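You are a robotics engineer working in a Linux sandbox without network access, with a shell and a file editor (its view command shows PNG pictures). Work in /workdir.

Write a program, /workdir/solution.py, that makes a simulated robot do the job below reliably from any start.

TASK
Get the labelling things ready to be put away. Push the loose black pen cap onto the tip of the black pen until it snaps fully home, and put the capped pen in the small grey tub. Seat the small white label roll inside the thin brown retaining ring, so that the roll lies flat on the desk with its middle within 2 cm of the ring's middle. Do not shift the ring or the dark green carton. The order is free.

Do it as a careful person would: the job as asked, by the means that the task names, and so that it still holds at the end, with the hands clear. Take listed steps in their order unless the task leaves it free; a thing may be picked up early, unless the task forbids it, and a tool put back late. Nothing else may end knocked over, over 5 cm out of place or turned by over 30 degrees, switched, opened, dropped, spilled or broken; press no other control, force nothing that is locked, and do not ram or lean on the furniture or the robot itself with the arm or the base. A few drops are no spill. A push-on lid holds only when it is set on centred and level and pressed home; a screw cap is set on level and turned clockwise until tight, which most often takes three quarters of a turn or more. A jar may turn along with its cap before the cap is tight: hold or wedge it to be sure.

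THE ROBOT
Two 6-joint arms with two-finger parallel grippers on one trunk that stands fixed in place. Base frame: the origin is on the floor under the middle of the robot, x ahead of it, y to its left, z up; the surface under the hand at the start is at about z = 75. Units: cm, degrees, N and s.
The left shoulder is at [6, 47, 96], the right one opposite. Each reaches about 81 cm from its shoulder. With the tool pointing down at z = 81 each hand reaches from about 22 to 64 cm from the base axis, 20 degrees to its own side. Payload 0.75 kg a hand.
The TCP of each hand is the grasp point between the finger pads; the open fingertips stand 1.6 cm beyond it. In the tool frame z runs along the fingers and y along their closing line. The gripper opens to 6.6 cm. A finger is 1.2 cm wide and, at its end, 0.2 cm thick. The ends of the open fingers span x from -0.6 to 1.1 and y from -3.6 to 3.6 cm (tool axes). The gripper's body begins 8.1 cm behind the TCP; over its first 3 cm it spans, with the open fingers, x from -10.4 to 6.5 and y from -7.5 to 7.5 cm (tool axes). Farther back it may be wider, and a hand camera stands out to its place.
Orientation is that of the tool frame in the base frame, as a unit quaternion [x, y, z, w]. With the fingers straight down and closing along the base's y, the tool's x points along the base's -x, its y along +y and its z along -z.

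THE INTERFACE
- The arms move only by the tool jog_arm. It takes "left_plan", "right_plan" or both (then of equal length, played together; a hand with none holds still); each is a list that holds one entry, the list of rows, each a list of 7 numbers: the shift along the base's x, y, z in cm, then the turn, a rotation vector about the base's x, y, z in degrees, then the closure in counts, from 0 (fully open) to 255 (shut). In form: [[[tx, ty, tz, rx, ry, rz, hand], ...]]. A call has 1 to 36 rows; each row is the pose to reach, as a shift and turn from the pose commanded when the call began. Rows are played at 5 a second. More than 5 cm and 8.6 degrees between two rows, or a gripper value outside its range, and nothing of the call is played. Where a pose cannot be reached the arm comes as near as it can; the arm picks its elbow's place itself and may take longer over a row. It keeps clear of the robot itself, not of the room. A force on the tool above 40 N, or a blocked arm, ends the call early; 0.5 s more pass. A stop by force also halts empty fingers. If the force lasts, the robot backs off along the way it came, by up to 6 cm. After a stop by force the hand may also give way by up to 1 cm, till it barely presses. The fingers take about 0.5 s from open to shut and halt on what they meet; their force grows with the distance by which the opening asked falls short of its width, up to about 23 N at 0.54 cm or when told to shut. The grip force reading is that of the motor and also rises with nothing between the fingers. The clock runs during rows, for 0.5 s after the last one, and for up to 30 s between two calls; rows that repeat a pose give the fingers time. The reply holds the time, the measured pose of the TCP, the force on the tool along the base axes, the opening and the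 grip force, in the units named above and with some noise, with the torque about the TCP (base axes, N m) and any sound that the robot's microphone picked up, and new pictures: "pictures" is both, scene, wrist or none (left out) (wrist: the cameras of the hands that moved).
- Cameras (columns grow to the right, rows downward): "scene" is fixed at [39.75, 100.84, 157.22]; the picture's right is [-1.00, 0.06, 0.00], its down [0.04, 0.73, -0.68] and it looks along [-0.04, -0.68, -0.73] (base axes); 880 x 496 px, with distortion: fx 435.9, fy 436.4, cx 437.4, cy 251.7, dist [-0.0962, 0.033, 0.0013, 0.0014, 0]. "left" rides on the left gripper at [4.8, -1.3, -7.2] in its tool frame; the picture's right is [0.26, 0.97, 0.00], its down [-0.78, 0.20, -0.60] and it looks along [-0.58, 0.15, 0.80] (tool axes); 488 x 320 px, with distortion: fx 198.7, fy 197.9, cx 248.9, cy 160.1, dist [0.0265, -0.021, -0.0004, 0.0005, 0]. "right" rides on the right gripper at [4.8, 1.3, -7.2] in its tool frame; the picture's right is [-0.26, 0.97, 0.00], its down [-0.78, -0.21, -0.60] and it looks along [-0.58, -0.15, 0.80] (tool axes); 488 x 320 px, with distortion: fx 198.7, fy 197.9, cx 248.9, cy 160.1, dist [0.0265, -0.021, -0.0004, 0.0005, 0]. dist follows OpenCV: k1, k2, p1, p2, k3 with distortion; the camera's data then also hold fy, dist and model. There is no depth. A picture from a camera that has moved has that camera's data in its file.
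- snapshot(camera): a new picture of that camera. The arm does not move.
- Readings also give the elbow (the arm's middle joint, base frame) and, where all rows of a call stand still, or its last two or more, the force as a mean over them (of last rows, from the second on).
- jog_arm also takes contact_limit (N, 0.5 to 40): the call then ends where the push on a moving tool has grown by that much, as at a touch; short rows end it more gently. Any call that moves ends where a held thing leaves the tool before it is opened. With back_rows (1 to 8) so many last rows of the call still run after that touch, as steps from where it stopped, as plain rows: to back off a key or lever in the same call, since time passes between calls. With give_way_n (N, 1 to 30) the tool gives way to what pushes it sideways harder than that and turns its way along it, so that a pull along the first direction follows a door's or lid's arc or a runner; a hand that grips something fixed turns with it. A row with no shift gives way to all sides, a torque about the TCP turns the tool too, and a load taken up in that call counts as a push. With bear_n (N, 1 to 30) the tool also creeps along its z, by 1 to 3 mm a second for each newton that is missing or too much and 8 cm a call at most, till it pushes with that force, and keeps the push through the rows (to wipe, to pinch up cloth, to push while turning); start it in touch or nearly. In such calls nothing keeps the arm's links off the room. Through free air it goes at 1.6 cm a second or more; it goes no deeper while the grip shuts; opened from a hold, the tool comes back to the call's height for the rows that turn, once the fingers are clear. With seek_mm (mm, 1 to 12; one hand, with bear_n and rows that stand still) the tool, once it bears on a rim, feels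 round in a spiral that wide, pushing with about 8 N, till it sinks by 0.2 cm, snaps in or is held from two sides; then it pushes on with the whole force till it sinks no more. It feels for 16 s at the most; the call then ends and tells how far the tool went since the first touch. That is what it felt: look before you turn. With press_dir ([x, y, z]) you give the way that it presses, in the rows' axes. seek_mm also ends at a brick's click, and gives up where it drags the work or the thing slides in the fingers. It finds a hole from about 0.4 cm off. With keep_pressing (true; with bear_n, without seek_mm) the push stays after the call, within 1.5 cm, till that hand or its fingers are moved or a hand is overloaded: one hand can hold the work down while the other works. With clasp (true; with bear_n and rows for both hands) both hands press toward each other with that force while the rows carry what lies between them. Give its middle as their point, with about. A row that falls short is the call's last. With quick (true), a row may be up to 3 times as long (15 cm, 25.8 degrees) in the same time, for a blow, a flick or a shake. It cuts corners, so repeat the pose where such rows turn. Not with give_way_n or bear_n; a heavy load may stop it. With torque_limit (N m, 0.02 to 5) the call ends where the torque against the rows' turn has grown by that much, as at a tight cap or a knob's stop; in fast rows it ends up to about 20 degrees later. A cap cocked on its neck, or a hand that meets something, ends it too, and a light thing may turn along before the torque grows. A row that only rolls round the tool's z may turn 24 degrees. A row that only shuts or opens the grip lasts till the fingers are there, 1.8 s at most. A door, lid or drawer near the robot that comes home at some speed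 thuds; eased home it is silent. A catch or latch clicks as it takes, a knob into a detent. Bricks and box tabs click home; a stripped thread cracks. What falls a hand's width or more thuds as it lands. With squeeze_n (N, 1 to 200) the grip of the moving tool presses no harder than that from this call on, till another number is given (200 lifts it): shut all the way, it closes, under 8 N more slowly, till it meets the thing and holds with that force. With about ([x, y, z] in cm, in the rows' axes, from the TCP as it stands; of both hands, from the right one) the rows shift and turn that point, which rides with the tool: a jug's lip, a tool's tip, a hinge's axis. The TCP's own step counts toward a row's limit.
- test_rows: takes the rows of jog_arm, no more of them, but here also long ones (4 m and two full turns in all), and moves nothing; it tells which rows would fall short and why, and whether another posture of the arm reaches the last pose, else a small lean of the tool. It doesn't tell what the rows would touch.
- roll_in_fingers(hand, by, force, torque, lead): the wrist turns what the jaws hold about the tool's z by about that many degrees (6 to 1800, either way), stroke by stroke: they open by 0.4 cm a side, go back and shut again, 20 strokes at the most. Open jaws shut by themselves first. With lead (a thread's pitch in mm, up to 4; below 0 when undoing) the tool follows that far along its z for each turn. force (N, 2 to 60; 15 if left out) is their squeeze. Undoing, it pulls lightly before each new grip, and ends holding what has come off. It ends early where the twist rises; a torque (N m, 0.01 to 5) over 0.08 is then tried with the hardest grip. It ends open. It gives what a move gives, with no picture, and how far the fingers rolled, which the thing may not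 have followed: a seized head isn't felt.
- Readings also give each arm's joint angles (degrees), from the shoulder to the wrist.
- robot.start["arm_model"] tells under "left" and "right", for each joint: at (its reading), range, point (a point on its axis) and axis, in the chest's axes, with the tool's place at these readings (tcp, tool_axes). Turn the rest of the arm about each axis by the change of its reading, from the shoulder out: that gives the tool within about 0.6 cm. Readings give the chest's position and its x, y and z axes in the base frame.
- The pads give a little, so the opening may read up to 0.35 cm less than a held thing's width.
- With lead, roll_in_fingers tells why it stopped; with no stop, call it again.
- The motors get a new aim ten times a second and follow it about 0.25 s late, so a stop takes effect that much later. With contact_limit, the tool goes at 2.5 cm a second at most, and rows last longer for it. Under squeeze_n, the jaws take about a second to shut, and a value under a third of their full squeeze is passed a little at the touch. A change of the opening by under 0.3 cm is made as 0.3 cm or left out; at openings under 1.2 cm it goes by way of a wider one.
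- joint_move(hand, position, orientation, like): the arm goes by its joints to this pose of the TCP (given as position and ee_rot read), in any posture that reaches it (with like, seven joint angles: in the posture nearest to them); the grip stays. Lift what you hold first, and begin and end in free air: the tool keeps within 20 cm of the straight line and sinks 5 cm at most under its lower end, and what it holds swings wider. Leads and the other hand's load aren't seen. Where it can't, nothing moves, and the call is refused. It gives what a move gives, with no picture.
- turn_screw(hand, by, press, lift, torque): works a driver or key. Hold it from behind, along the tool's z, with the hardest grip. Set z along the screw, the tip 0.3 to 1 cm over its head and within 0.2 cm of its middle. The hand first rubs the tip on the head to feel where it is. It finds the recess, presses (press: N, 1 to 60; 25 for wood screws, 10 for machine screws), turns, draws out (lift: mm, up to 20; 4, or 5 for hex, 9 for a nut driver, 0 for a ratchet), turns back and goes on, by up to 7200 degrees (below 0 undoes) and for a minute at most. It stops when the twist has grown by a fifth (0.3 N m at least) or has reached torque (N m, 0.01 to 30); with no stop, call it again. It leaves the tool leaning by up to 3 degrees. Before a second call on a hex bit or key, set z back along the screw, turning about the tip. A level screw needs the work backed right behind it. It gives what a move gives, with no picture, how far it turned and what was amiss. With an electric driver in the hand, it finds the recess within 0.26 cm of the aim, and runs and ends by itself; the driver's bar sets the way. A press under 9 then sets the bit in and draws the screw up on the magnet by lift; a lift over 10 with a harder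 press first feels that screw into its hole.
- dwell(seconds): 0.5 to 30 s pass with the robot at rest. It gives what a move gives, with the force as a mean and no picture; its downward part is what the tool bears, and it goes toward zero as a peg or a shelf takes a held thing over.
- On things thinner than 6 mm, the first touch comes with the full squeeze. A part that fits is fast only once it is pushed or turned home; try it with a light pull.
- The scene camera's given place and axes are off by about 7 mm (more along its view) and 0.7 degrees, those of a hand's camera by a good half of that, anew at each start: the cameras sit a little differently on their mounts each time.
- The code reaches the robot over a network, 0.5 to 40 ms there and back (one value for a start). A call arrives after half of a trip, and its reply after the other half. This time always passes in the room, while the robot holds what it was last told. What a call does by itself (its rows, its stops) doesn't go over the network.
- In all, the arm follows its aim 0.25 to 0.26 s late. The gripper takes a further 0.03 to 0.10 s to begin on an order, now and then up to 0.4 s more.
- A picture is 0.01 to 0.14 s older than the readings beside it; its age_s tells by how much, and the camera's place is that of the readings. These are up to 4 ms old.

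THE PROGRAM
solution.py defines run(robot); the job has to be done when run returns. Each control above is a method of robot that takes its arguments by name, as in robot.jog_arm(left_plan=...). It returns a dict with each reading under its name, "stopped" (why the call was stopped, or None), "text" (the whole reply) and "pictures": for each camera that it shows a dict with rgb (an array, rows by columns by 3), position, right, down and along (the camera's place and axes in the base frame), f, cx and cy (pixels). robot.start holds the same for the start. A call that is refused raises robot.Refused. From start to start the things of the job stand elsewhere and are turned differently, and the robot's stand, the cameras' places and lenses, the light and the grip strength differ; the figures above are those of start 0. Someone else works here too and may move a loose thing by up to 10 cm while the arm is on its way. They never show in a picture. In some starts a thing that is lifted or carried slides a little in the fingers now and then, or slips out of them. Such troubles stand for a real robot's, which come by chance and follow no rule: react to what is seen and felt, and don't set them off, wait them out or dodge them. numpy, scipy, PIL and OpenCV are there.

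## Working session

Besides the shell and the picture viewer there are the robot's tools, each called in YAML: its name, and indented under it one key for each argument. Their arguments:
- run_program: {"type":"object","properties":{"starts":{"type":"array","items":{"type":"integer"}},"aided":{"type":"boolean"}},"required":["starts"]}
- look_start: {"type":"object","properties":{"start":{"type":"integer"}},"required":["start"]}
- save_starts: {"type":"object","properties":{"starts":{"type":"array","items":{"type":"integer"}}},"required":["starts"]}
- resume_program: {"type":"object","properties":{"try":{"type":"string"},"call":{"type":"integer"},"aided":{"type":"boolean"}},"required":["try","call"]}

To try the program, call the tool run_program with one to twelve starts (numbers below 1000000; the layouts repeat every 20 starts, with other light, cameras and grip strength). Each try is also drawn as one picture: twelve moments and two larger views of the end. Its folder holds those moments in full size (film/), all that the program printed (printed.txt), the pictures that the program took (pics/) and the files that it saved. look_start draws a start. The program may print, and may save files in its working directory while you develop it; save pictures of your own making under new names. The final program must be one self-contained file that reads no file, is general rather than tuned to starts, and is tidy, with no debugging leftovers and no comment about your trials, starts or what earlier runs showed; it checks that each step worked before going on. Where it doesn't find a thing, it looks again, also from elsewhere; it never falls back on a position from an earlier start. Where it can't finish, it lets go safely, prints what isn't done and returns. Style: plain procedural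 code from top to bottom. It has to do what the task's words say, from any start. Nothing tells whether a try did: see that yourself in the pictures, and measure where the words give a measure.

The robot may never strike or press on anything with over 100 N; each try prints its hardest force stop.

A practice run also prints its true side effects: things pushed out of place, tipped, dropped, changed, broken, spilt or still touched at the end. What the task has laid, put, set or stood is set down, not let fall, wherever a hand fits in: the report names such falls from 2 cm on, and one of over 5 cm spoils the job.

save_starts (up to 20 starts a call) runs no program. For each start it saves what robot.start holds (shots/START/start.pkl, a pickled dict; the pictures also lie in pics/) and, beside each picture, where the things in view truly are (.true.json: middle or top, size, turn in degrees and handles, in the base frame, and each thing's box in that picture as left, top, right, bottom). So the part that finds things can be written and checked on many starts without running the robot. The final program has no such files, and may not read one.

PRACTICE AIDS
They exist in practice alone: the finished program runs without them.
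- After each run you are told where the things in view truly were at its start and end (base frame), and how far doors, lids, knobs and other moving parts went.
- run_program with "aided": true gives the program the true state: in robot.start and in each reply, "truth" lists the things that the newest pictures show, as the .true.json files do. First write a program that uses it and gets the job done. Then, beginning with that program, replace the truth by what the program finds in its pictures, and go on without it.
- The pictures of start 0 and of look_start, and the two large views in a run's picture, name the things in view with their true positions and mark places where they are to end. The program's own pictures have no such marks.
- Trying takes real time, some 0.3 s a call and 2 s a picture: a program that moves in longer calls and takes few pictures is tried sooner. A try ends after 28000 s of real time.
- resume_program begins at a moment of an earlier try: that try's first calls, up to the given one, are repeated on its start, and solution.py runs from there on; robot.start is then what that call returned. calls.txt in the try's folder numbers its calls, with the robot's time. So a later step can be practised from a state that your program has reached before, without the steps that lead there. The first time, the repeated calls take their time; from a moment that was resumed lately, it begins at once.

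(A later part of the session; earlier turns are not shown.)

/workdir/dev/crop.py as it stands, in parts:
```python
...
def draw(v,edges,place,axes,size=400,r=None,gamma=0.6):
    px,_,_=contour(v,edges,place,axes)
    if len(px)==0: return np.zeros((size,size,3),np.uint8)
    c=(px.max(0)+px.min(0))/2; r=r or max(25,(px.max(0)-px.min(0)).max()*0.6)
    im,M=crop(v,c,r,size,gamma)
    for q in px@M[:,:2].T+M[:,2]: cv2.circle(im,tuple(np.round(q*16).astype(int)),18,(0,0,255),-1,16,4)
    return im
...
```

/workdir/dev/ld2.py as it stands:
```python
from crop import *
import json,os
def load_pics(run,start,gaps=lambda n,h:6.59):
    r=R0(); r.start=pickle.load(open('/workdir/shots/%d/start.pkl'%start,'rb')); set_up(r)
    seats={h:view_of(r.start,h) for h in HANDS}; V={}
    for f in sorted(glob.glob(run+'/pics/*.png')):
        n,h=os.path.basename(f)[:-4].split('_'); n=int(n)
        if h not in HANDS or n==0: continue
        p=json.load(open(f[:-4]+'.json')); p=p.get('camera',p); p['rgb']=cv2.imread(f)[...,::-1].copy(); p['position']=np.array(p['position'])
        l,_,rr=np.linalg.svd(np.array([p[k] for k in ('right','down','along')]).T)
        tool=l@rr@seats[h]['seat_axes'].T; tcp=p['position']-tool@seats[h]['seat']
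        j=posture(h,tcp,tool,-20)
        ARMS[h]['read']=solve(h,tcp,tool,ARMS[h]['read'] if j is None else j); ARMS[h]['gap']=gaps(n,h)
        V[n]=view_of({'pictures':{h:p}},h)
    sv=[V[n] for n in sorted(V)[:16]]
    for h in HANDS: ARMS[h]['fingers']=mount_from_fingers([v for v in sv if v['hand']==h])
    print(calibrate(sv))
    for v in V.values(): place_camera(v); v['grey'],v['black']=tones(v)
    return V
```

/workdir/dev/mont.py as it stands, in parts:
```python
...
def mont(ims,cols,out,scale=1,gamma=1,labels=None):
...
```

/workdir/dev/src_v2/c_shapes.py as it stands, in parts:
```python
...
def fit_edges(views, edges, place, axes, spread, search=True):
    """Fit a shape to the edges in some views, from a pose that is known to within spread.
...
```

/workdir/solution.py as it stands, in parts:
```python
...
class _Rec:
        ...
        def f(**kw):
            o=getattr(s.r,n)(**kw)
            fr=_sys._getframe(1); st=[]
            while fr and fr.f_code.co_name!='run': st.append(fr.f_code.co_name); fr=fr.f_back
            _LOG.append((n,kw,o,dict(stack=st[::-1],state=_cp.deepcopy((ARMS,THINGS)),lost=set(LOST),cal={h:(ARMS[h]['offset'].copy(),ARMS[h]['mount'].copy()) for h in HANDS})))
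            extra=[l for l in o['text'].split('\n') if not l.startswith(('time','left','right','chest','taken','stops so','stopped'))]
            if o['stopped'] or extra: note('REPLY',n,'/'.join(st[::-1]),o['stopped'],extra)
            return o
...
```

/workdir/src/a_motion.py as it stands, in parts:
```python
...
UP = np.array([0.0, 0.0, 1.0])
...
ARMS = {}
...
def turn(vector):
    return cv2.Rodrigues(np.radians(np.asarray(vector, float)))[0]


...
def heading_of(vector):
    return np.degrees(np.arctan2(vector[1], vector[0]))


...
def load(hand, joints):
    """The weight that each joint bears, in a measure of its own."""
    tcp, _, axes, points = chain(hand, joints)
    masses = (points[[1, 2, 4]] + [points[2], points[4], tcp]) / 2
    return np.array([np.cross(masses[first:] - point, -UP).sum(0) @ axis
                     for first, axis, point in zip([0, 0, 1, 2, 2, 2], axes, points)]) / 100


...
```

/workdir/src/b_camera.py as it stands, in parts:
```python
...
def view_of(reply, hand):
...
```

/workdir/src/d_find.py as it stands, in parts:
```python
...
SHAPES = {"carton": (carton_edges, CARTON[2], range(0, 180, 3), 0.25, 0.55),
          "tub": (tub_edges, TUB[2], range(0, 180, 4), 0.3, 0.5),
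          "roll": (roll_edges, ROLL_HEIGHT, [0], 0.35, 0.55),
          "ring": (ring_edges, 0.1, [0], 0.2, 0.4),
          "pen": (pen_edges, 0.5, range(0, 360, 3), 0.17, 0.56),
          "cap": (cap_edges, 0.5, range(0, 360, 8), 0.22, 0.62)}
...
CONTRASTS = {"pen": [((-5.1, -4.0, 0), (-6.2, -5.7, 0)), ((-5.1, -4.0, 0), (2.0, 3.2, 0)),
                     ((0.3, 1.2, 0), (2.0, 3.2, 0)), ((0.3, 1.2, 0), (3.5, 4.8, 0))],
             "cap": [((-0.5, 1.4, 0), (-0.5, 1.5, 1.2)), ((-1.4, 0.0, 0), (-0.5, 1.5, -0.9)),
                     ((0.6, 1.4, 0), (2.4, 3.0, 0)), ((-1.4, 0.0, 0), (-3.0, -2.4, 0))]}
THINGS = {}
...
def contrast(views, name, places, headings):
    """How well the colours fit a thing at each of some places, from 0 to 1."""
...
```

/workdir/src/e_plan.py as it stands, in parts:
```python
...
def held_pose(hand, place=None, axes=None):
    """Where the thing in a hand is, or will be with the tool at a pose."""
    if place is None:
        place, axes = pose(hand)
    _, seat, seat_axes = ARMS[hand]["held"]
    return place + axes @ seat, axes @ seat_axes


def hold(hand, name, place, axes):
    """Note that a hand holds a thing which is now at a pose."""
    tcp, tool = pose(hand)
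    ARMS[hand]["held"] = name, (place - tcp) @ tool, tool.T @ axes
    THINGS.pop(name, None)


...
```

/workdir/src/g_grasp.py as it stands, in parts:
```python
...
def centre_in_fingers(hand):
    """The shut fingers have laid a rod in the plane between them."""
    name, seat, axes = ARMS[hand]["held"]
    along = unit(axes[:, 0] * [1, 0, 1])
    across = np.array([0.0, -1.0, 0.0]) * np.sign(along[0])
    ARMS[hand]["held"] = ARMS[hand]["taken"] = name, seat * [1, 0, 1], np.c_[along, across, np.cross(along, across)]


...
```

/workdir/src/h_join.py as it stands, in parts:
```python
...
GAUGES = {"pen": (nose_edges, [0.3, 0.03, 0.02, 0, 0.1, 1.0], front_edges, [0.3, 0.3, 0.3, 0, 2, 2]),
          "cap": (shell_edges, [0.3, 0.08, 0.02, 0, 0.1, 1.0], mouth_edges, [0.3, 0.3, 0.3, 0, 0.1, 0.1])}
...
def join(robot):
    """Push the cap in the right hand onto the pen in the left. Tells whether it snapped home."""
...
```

View /workdir/v/a.png

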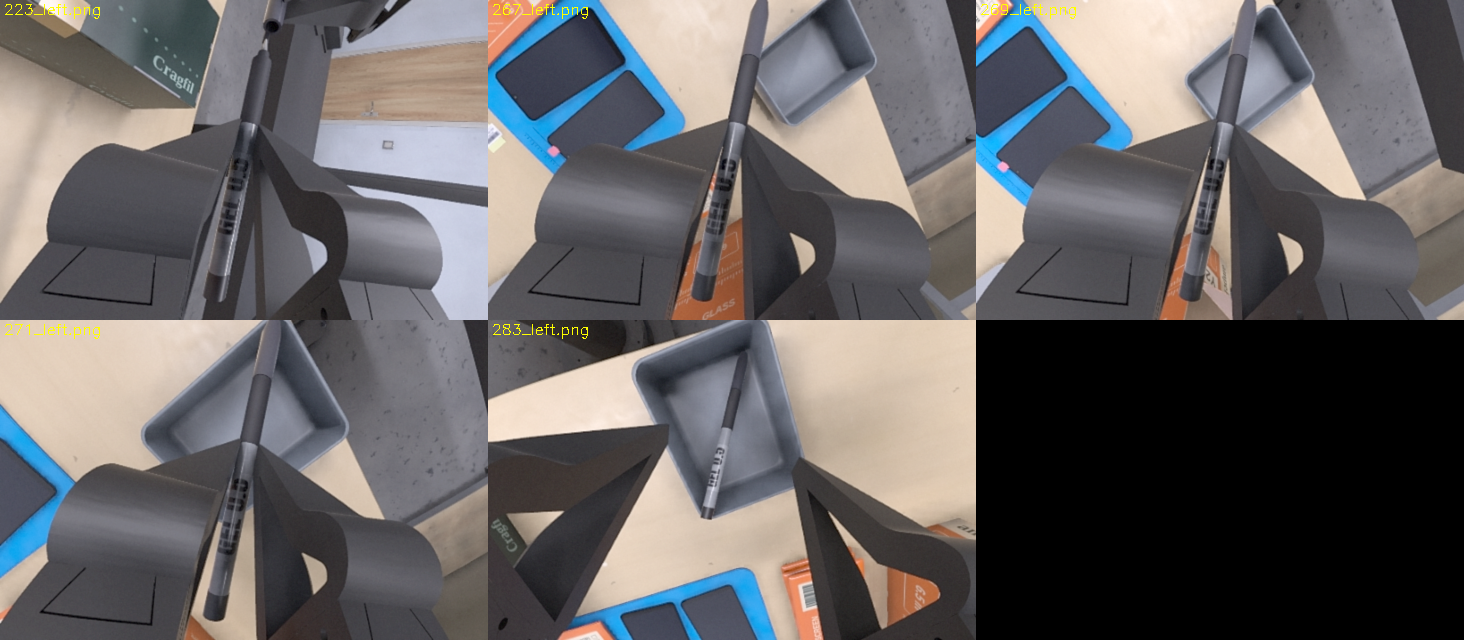

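```bash
cd /workdir/dev; cat > an41.py <<'E'
from ld2 import *
import time
def scan(v,name,place,axes,shifts):
    for edges in ([nose_edges,front_edges,pen_edges] if name=='pen' else [shell_edges]):
        t=time.time()
        fits=[fit_edges([v],edges,place+axes[:,0]*s,axes,GAUGES[name][1]) for s in shifts]
        print('   %-12s'%edges.__name__,' '.join('%.1f:%.2f'%((f[0]-place)@axes[:,0],f[2]) for f in fits),'%.2fs'%(time.time()-t))
for run in sorted(glob.glob('../runs/018*')+glob.glob('../runs/021*')):
    if not os.path.exists(run+'/log.pkl') or os.path.getsize(run+'/log.pkl')>3e8: continue
    L=pickle.load(open(run+'/log.pkl','rb'))
    idx=[i for i,l in enumerate(L) if l[0]=='snapshot' and l[1]['camera']=='right' and 'gauge_rods' in l[3]['stack']]
    if not idx: continue
    print(run); i=idx[0]; ARMS.update(L[i][3]['state'][0])
    views={L[j][1]['camera']:view_of(L[j][2],L[j][1]['camera']) for j in (i-1,i)}
    scan(views['left'],'pen',*held_pose('left'),np.arange(-4,4.1,0.8))
    scan(views['right'],'cap',*held_pose('right'),np.arange(-1.6,1.7,0.8))
V=load_pics('../runs/022_start7',7,lambda n,h:(0.85 if 49<n<125 else 2.2 if n==49 else 6.59) if h=='left' else (1.12 if 71<n<125 else 2.2 if n==71 else 6.59))
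def at(n): v=V[n]; ARMS[v['hand']]['read']=v['read']; ARMS[v['hand']]['gap']=v['gap']; return v
at(49); hold('left','pen',np.array([51.69,4.47,85.69]),turn(UP*-0.14)); centre_in_fingers('left')
for n in 79,84: v=at(n); scan(v,'pen',*held_pose('left'),np.arange(-4,4.1,0.8))
E
python3 an41.py
```

```text
../runs/018_start0
   nose_edges   -3.8:0.42 -3.9:0.51 -2.1:0.25 -1.2:0.32 0.1:0.52 0.3:0.53 0.5:0.51 0.8:0.45 1.4:0.24 3.2:0.00 4.0:0.00 0.08s
   front_edges  -3.8:0.54 -3.8:0.48 -2.6:0.26 -1.7:0.29 0.1:0.43 0.3:0.44 0.5:0.47 0.8:0.37 3.0:0.32 3.7:0.39 4.0:0.36 0.10s
   pen_edges    -4.0:0.62 -3.2:0.62 -2.6:0.59 -1.7:0.58 -0.9:0.57 0.1:0.65 0.1:0.65 1.8:0.47 2.5:0.47 3.2:0.47 4.0:0.48 0.13s
   shell_edges  -1.8:0.25 -0.1:0.59 -0.1:0.57 1.4:0.36 1.9:0.34 0.03s
../runs/018_start10
   nose_edges   -3.9:0.58 -3.9:0.62 -2.2:0.33 -1.4:0.33 -0.1:0.39 0.3:0.59 0.5:0.61 0.8:0.37 2.8:0.21 3.5:0.30 4.0:0.38 0.12s
   front_edges  -3.9:0.45 -3.9:0.63 -2.4:0.39 -1.3:0.31 -0.4:0.37 0.3:0.49 0.5:0.48 0.9:0.37 3.0:0.34 3.7:0.46 4.0:0.49 0.14s
   pen_edges    -4.1:0.53 -3.3:0.62 -2.7:0.57 -1.5:0.51 -0.7:0.51 0.0:0.61 0.7:0.50 1.7:0.48 2.9:0.55 3.7:0.55 3.9:0.62 0.17s
   shell_edges  -1.1:0.47 -0.0:0.69 -0.0:0.72 -0.0:0.72 2.2:0.36 0.05s
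../runs/018_start11
   nose_edges   -4.1:0.56 -4.1:0.49 -2.0:0.29 -1.9:0.34 -0.0:0.68 0.1:0.60 0.3:0.61 0.6:0.39 2.2:0.28 3.2:0.00 4.0:0.00 0.10s
   front_edges  -4.0:0.64 -3.6:0.44 -1.9:0.38 -2.1:0.30 -0.1:0.51 0.1:0.49 0.3:0.42 0.8:0.30 2.6:0.26 3.4:0.34 3.8:0.38 0.13s
   pen_edges    -4.2:0.75 -3.4:0.71 -2.5:0.69 -1.9:0.71 -0.8:0.61 -0.1:0.67 0.9:0.61 1.6:0.55 2.8:0.53 3.5:0.50 3.8:0.53 0.14s
   shell_edges  -1.8:0.42 -0.0:0.68 -0.0:0.68 0.9:0.40 1.1:0.37 0.03s
../runs/018_start14
   nose_edges   -4.0:0.49 -4.0:0.60 -2.0:0.26 -1.4:0.28 -0.1:0.44 0.2:0.59 0.4:0.48 0.8:0.40 1.6:0.21 3.2:0.00 4.0:0.00 0.09s
   front_edges  -4.1:0.59 -3.9:0.58 -2.0:0.33 -1.4:0.30 -0.2:0.36 0.1:0.44 0.4:0.42 1.0:0.30 2.9:0.25 3.6:0.37 3.9:0.35 0.13s
   pen_edges    -4.1:0.68 -3.3:0.65 -2.7:0.61 -1.8:0.61 -1.0:0.59 0.0:0.66 1.0:0.49 1.8:0.42 2.8:0.41 3.7:0.46 3.9:0.52 0.17s
   shell_edges  -1.8:0.36 -0.0:0.64 -0.0:0.60 0.0:0.60 1.8:0.24 0.04s
../runs/018_start18
   nose_edges   -4.0:0.61 -4.0:0.61 -2.1:0.38 -1.3:0.27 0.1:0.48 0.2:0.52 0.5:0.54 1.0:0.37 2.6:0.42 3.1:0.29 4.0:0.00 0.11s
   front_edges  -3.9:0.56 -3.9:0.44 -2.4:0.41 -1.3:0.31 -0.4:0.35 0.2:0.43 0.5:0.45 1.9:0.34 2.7:0.42 3.5:0.44 4.0:0.55 0.13s
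   pen_edges    -4.2:0.72 -3.4:0.64 -2.8:0.65 -1.8:0.59 -0.9:0.54 -0.0:0.54 0.4:0.53 1.7:0.46 2.9:0.45 3.3:0.46 3.9:0.47 0.13s
   shell_edges  -1.3:0.15 -0.0:0.70 -0.0:0.69 -0.0:0.70 1.4:0.49 0.04s
../runs/018_start8
   nose_edges   -4.0:0.53 -3.5:0.30 -2.5:0.27 -1.0:0.24 0.1:0.54 0.1:0.45 0.4:0.44 2.3:0.19 3.1:0.33 3.3:0.31 3.6:0.23 0.11s
   front_edges  -4.0:0.52 -3.5:0.29 -1.8:0.32 -1.0:0.39 -0.0:0.51 0.4:0.45 0.9:0.46 2.1:0.40 2.9:0.39 3.6:0.38 3.9:0.45 0.13s
   pen_edges    -4.0:0.00 -3.2:0.42 -2.2:0.51 -1.3:0.56 -0.5:0.59 -0.0:0.62 0.9:0.55 2.0:0.46 2.8:0.37 3.6:0.34 4.1:0.45 0.14s
   shell_edges  -2.1:0.33 -0.1:0.68 -0.1:0.68 0.7:0.35 2.3:0.36 0.05s
../runs/021_start1
   nose_edges   -4.0:0.64 -4.0:0.61 -2.0:0.30 -1.0:0.32 0.1:0.51 0.3:0.62 0.6:0.75 0.7:0.47 1.4:0.33 3.2:0.00 4.0:0.00 0.10s
   front_edges  -4.0:0.74 -4.0:0.74 -2.4:0.36 -1.5:0.31 -0.4:0.35 0.3:0.49 0.6:0.51 1.0:0.42 2.7:0.35 3.8:0.37 4.1:0.31 0.13s
   pen_edges    -4.4:0.53 -3.2:0.48 -2.4:0.45 -1.0:0.38 -0.3:0.46 0.6:0.50 0.7:0.52 1.5:0.48 3.0:0.46 3.0:0.47 4.1:0.49 0.16s
   shell_edges  -1.9:0.32 0.0:0.56 0.0:0.55 0.0:0.55 2.0:0.29 0.04s
../runs/021_start11
   nose_edges   -4.1:0.65 -4.1:0.50 -1.9:0.30 -1.9:0.35 0.0:0.63 0.1:0.67 0.4:0.56 0.8:0.30 2.3:0.28 3.2:0.00 4.0:0.00 0.10s
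   front_edges  -4.0:0.65 -3.6:0.40 -1.9:0.33 -1.9:0.34 -0.0:0.47 0.1:0.50 0.4:0.42 0.9:0.29 2.3:0.27 3.5:0.32 3.9:0.36 0.13s
   pen_edges    -4.2:0.76 -3.4:0.72 -2.5:0.68 -1.9:0.68 -0.7:0.60 -0.1:0.68 0.9:0.62 1.6:0.55 2.8:0.50 3.6:0.49 3.8:0.53 0.18s
   shell_edges  -1.8:0.40 0.0:0.50 0.0:0.50 0.9:0.39 1.1:0.38 0.04s
../runs/021_start2
   nose_edges   -4.1:0.55 -4.1:0.53 -2.5:0.33 -1.4:0.33 0.1:0.64 0.2:0.70 0.5:0.56 0.8:0.34 1.6:0.27 3.2:0.00 4.0:0.00 0.08s
   front_edges  -4.1:0.72 -4.1:0.72 -2.8:0.36 -2.1:0.31 -0.1:0.44 0.1:0.48 0.5:0.43 1.1:0.33 1.7:0.26 3.6:0.29 3.9:0.26 0.11s
   pen_edges    -4.1:0.65 -2.8:0.56 -2.4:0.57 -0.7:0.55 -0.7:0.56 0.3:0.56 0.3:0.55 1.8:0.46 2.8:0.45 3.6:0.47 3.9:0.46 0.16s
   shell_edges  -1.8:0.38 0.0:0.57 0.0:0.58 0.0:0.58 2.1:0.26 0.05s
../runs/021_start3
   nose_edges   -4.0:0.62 -3.5:0.33 -1.8:0.24 -1.2:0.21 0.1:0.37 0.4:0.58 0.4:0.57 2.4:0.14 3.0:0.31 3.3:0.37 4.0:0.00 0.11s
   front_edges  -4.0:0.63 -3.3:0.25 -2.0:0.24 -1.0:0.31 -0.5:0.34 0.5:0.42 0.9:0.39 2.1:0.32 2.9:0.38 3.3:0.42 4.0:0.49 0.13s
   pen_edges    -4.0:0.60 -3.3:0.56 -2.0:0.48 -1.0:0.51 -1.0:0.52 0.0:0.61 0.8:0.52 2.0:0.44 2.5:0.45 3.3:0.42 4.0:0.46 0.16s
   shell_edges  -1.4:0.35 -0.0:0.61 -0.0:0.61 -0.0:0.61 1.8:0.25 0.04s
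../runs/021_start4
   nose_edges   -4.1:0.43 -3.6:0.42 -2.2:0.31 -1.3:0.29 -0.0:0.56 0.1:0.61 0.3:0.48 0.7:0.40 2.5:0.41 2.7:0.32 4.0:0.00 0.10s
   front_edges  -4.2:0.67 -3.4:0.45 -2.2:0.33 -1.1:0.32 -0.1:0.46 0.2:0.50 0.3:0.48 2.1:0.36 2.9:0.40 3.5:0.52 3.8:0.51 0.10s
   pen_edges    -4.2:0.61 -3.4:0.58 -2.5:0.54 -1.4:0.44 -0.4:0.46 -0.1:0.65 1.0:0.50 1.7:0.48 2.8:0.55 3.6:0.54 3.8:0.58 0.13s
   shell_edges  -1.6:0.46 0.1:0.61 0.1:0.61 0.1:0.60 2.0:0.25 0.04s
[61 45 76 90 50 27 70 43  0 14 80 90 80 74 81 76]
   nose_edges   -4.2:0.44 -2.8:0.75 -2.8:0.75 -2.2:0.36 -1.8:0.17 -0.7:0.21 -0.2:0.19 0.6:0.17 1.5:0.19 2.3:0.30 4.0:0.00 0.10s
   front_edges  -4.5:0.51 -3.0:0.42 -3.0:0.34 -2.4:0.44 -1.7:0.21 -0.6:0.19 -0.1:0.17 1.0:0.17 1.7:0.13 2.3:0.14 3.3:0.16 0.11s
   pen_edges    -3.9:0.70 -3.0:0.79 -3.0:0.80 -1.3:0.61 -0.7:0.57 -0.1:0.55 0.7:0.44 1.0:0.43 1.6:0.39 2.6:0.27 4.0:0.21 0.14s
   nose_edges   -4.2:0.33 -2.8:0.76 -2.8:0.76 -2.2:0.38 -1.8:0.21 -0.9:0.18 -0.2:0.20 1.0:0.21 1.5:0.35 2.4:0.22 4.0:0.00 0.09s
   front_edges  -4.0:0.49 -3.0:0.44 -3.0:0.37 -2.4:0.38 -1.8:0.24 -0.7:0.22 0.1:0.13 1.1:0.23 1.5:0.24 2.4:0.14 3.4:0.23 0.13s
   pen_edges    -4.3:0.74 -3.0:0.78 -3.0:0.81 -1.3:0.60 -0.7:0.57 -0.1:0.54 1.0:0.43 1.6:0.41 1.6:0.41 2.5:0.28 4.0:0.24 0.17s
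```

```bash
cd /workdir/dev; cat > an42.py <<'E'
from ld2 import *
ims=[]
def pairs(view,name,place,heading):
    out=[]; keep=CONTRASTS[name]
    for p in keep:
        CONTRASTS[name]=[p]; out.append(contrast([view],name,place[None],[heading])[0])
    CONTRASTS[name]=keep; return np.array(out)
def test(v,name,place,axes,lab):
    r=[]
    for s in (0,-4,-2,2,4):
        p=place+axes[:,0]*s
        f=fit_edges([v],SHAPES[name][0],p,axes,[0.1,0.1,0.1,0.5,0.5,1],False)
        r.append('%.2f/%d %s'%(f[2],f[3],pairs(v,name,p,heading_of(axes[:,0]))))
    print(lab,name,' | '.join(r))
    if name=='pen':
        im=draw(v,SHAPES[name][0],place,axes,300); ims.append(im)
for run in sorted(glob.glob('../runs/018*')+glob.glob('../runs/021*')):
    if not os.path.exists(run+'/log.pkl') or os.path.getsize(run+'/log.pkl')>3e8: continue
    L=pickle.load(open(run+'/log.pkl','rb'))
    for i,l in enumerate(L):
        if l[0]=='snapshot' and l[3]['stack'][-2:]==['take','look'] and 'fetch' in l[3]['stack']:
            ARMS.update(l[3]['state'][0]); THINGS.update(l[3]['state'][1]); h=l[1]['camera']; name='pen' if h=='left' else 'cap'
            test(view_of(l[2],h),name,*THINGS[name],run[8:])
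V=load_pics('../runs/022_start7',7,lambda n,h:(0.85 if 49<n<125 else 2.2 if n==49 else 6.59) if h=='left' else (1.12 if 71<n<125 else 2.2 if n==71 else 6.59))
test(V[49],'pen',np.array([51.69,4.47,85.69]),turn(UP*-0.14),'moved')
mont(ims,4,'/workdir/v/a.png')
E
python3 an42.py
```

```text
018_start0 pen 0.64/164 [0. 0. 1. 1.] | 0.58/105 [0. 0. 0. 0.] | 0.53/125 [0. 0. 0. 0.] | 0.49/164 [1.   0.46 0.   0.  ] | 0.51/148 [0.09 0.   0.   0.  ]
018_start0 cap 0.68/58 [0. 0. 1. 1.] | 0.00/64 [0. 0. 0. 0.] | 0.10/59 [0. 0. 0. 0.] | 0.18/61 [0.31 1.   0.   0.  ] | 0.01/61 [0.01 0.01 0.02 0.  ]
018_start10 pen 0.69/164 [1. 0. 1. 1.] | 0.60/113 [0. 0. 0. 0.] | 0.54/145 [0. 0. 0. 0.] | 0.52/164 [0.04 0.   0.   0.  ] | 0.48/159 [0.26 0.   0.   0.  ]
018_start10 cap 0.92/61 [0. 0. 1. 1.] | 0.00/65 [0. 0. 0. 0.] | 0.19/64 [0.   0.   0.08 0.  ] | 0.23/61 [0.35 1.   0.   0.  ] | 0.00/62 [0. 0. 0. 0.]
018_start11 pen 0.66/153 [0.09 0.   1.   1.  ] | 0.57/101 [0. 0. 0. 0.] | 0.57/120 [0. 0. 0. 0.] | 0.53/164 [1.   0.99 0.   0.  ] | 0.54/148 [0. 0. 0. 0.]
018_start11 cap 0.93/61 [0. 0. 1. 1.] | 0.00/64 [0. 0. 0. 0.] | 0.14/61 [0.   0.   0.24 0.  ] | 0.26/61 [0.27 1.   0.   0.  ] | 0.00/61 [0. 0. 0. 0.]
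018_start14 pen 0.64/167 [0. 0. 1. 1.] | 0.67/104 [0. 0. 0. 0.] | 0.55/124 [0. 0. 0. 0.] | 0.49/167 [0.86 0.05 0.   0.  ] | 0.43/157 [0.28 0.   0.   0.  ]
018_start14 cap 0.88/62 [0. 0. 1. 1.] | 0.00/66 [0. 0. 0. 0.] | 0.15/64 [0.   0.   0.27 0.  ] | 0.22/61 [0.26 0.93 0.   0.  ] | 0.00/62 [0. 0. 0. 0.]
018_start18 pen 0.70/167 [0. 0. 1. 1.] | 0.68/106 [0. 0. 0. 0.] | 0.62/126 [0. 0. 0. 0.] | 0.50/167 [1.   0.47 0.   0.  ] | 0.44/159 [0.03 0.   0.   0.  ]
018_start18 cap 0.76/62 [0. 0. 1. 1.] | 0.00/66 [0. 0. 0. 0.] | 0.13/64 [0.   0.   0.19 0.  ] | 0.23/61 [0.41 1.   0.   0.  ] | 0.00/62 [0.   0.01 0.   0.  ]
018_start8 pen 0.68/167 [0.47 0.   1.   1.  ] | 0.63/104 [0. 0. 0. 0.] | 0.57/124 [0. 0. 0. 0.] | 0.49/167 [1.   0.05 0.   0.  ] | 0.46/162 [0.15 0.   0.   0.  ]
018_start8 cap 0.92/61 [0.   0.   0.95 1.  ] | 0.00/65 [0. 0. 0. 0.] | 0.17/64 [0.   0.   0.25 0.  ] | 0.25/62 [0.22 0.86 0.   0.  ] | 0.00/62 [0. 0. 0. 0.]
018_start8 pen 0.54/167 [0. 0. 1. 1.] | 0.57/106 [0. 0. 0. 0.] | 0.53/126 [0. 0. 0. 0.] | 0.44/167 [1.   0.54 0.   0.  ] | 0.39/162 [0.07 0.   0.   0.  ]
018_start8 cap 0.99/60 [0.   0.   1.   0.89] | 0.08/65 [0.1  0.   0.   0.06] | 0.25/62 [0.   0.33 0.   0.57] | 0.28/62 [0. 1. 0. 0.] | 0.00/61 [0. 0. 0. 0.]
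021_start1 pen 0.68/164 [0. 0. 1. 1.] | 0.61/110 [0. 0. 0. 0.] | 0.57/127 [0.   0.   0.   0.01] | 0.56/164 [0.95 0.35 0.   0.  ] | 0.54/147 [0.07 0.   0.   0.  ]
021_start1 cap 0.85/61 [0. 0. 1. 1.] | 0.00/64 [0. 0. 0. 0.] | 0.17/61 [0.   0.   0.06 0.  ] | 0.21/61 [0.36 1.   0.   0.  ] | 0.00/61 [0. 0. 0. 0.]
021_start11 pen 0.69/152 [0.84 0.   1.   1.  ] | 0.68/99 [0. 0. 0. 0.] | 0.62/119 [0.   0.   0.   0.03] | 0.55/164 [1. 1. 0. 0.] | 0.52/150 [0. 0. 0. 0.]
021_start11 cap 0.92/61 [0.   0.   0.99 1.  ] | 0.00/64 [0. 0. 0. 0.] | 0.18/62 [0.   0.   0.26 0.  ] | 0.26/61 [0.24 0.9  0.   0.  ] | 0.00/61 [0. 0. 0. 0.]
021_start2 pen 0.69/164 [0.1 0.  1.  1. ] | 0.68/104 [0. 0. 0. 0.] | 0.54/124 [0.   0.   0.   0.03] | 0.53/164 [1.   0.74 0.   0.  ] | 0.55/150 [0. 0. 0. 0.]
021_start2 cap 0.87/59 [0. 0. 1. 1.] | 0.00/65 [0. 0. 0. 0.] | 0.13/62 [0.   0.   0.17 0.  ] | 0.23/61 [0.35 1.   0.   0.  ] | 0.00/62 [0. 0. 0. 0.]
021_start3 pen 0.63/167 [0. 0. 1. 1.] | 0.54/116 [0. 0. 0. 0.] | 0.46/153 [0. 0. 0. 0.] | 0.43/167 [0.57 0.01 0.   0.  ] | 0.46/161 [0.24 0.   0.   0.  ]
021_start3 cap 0.85/61 [0. 0. 1. 1.] | 0.00/64 [0. 0. 0. 0.] | 0.16/62 [0.   0.   0.16 0.  ] | 0.24/61 [0.32 1.   0.   0.  ] | 0.00/62 [0. 0. 0. 0.]
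021_start4 pen 0.19/167 [0.01 0.   0.   0.  ] | 0.23/114 [0. 0. 0. 0.] | 0.23/148 [0.   0.   0.13 0.  ] | 0.29/167 [0.15 0.   0.   0.  ] | 0.23/151 [0. 0. 0. 0.]
021_start4 pen 0.53/167 [0. 0. 1. 1.] | 0.57/114 [0.   0.   0.05 0.  ] | 0.47/148 [0.   0.   0.   0.08] | 0.43/167 [1.   0.97 0.   0.  ] | 0.49/155 [0. 0. 0. 0.]
021_start4 cap 0.86/59 [0. 0. 1. 1.] | 0.00/65 [0. 0. 0. 0.] | 0.17/62 [0.   0.   0.08 0.  ] | 0.21/61 [0.3 1.  0.  0. ] | 0.00/62 [0. 0. 0. 0.]
[61 45 76 90 50 27 70 43  0 14 80 90 80 74 81 76]
moved pen 0.28/164 [0. 0. 0. 0.] | 0.38/107 [0. 0. 0. 0.] | 0.29/128 [0.   0.   0.72 0.24] | 0.37/164 [0.43 0.   0.   0.  ] | 0.34/152 [0. 0. 0. 0.]
```

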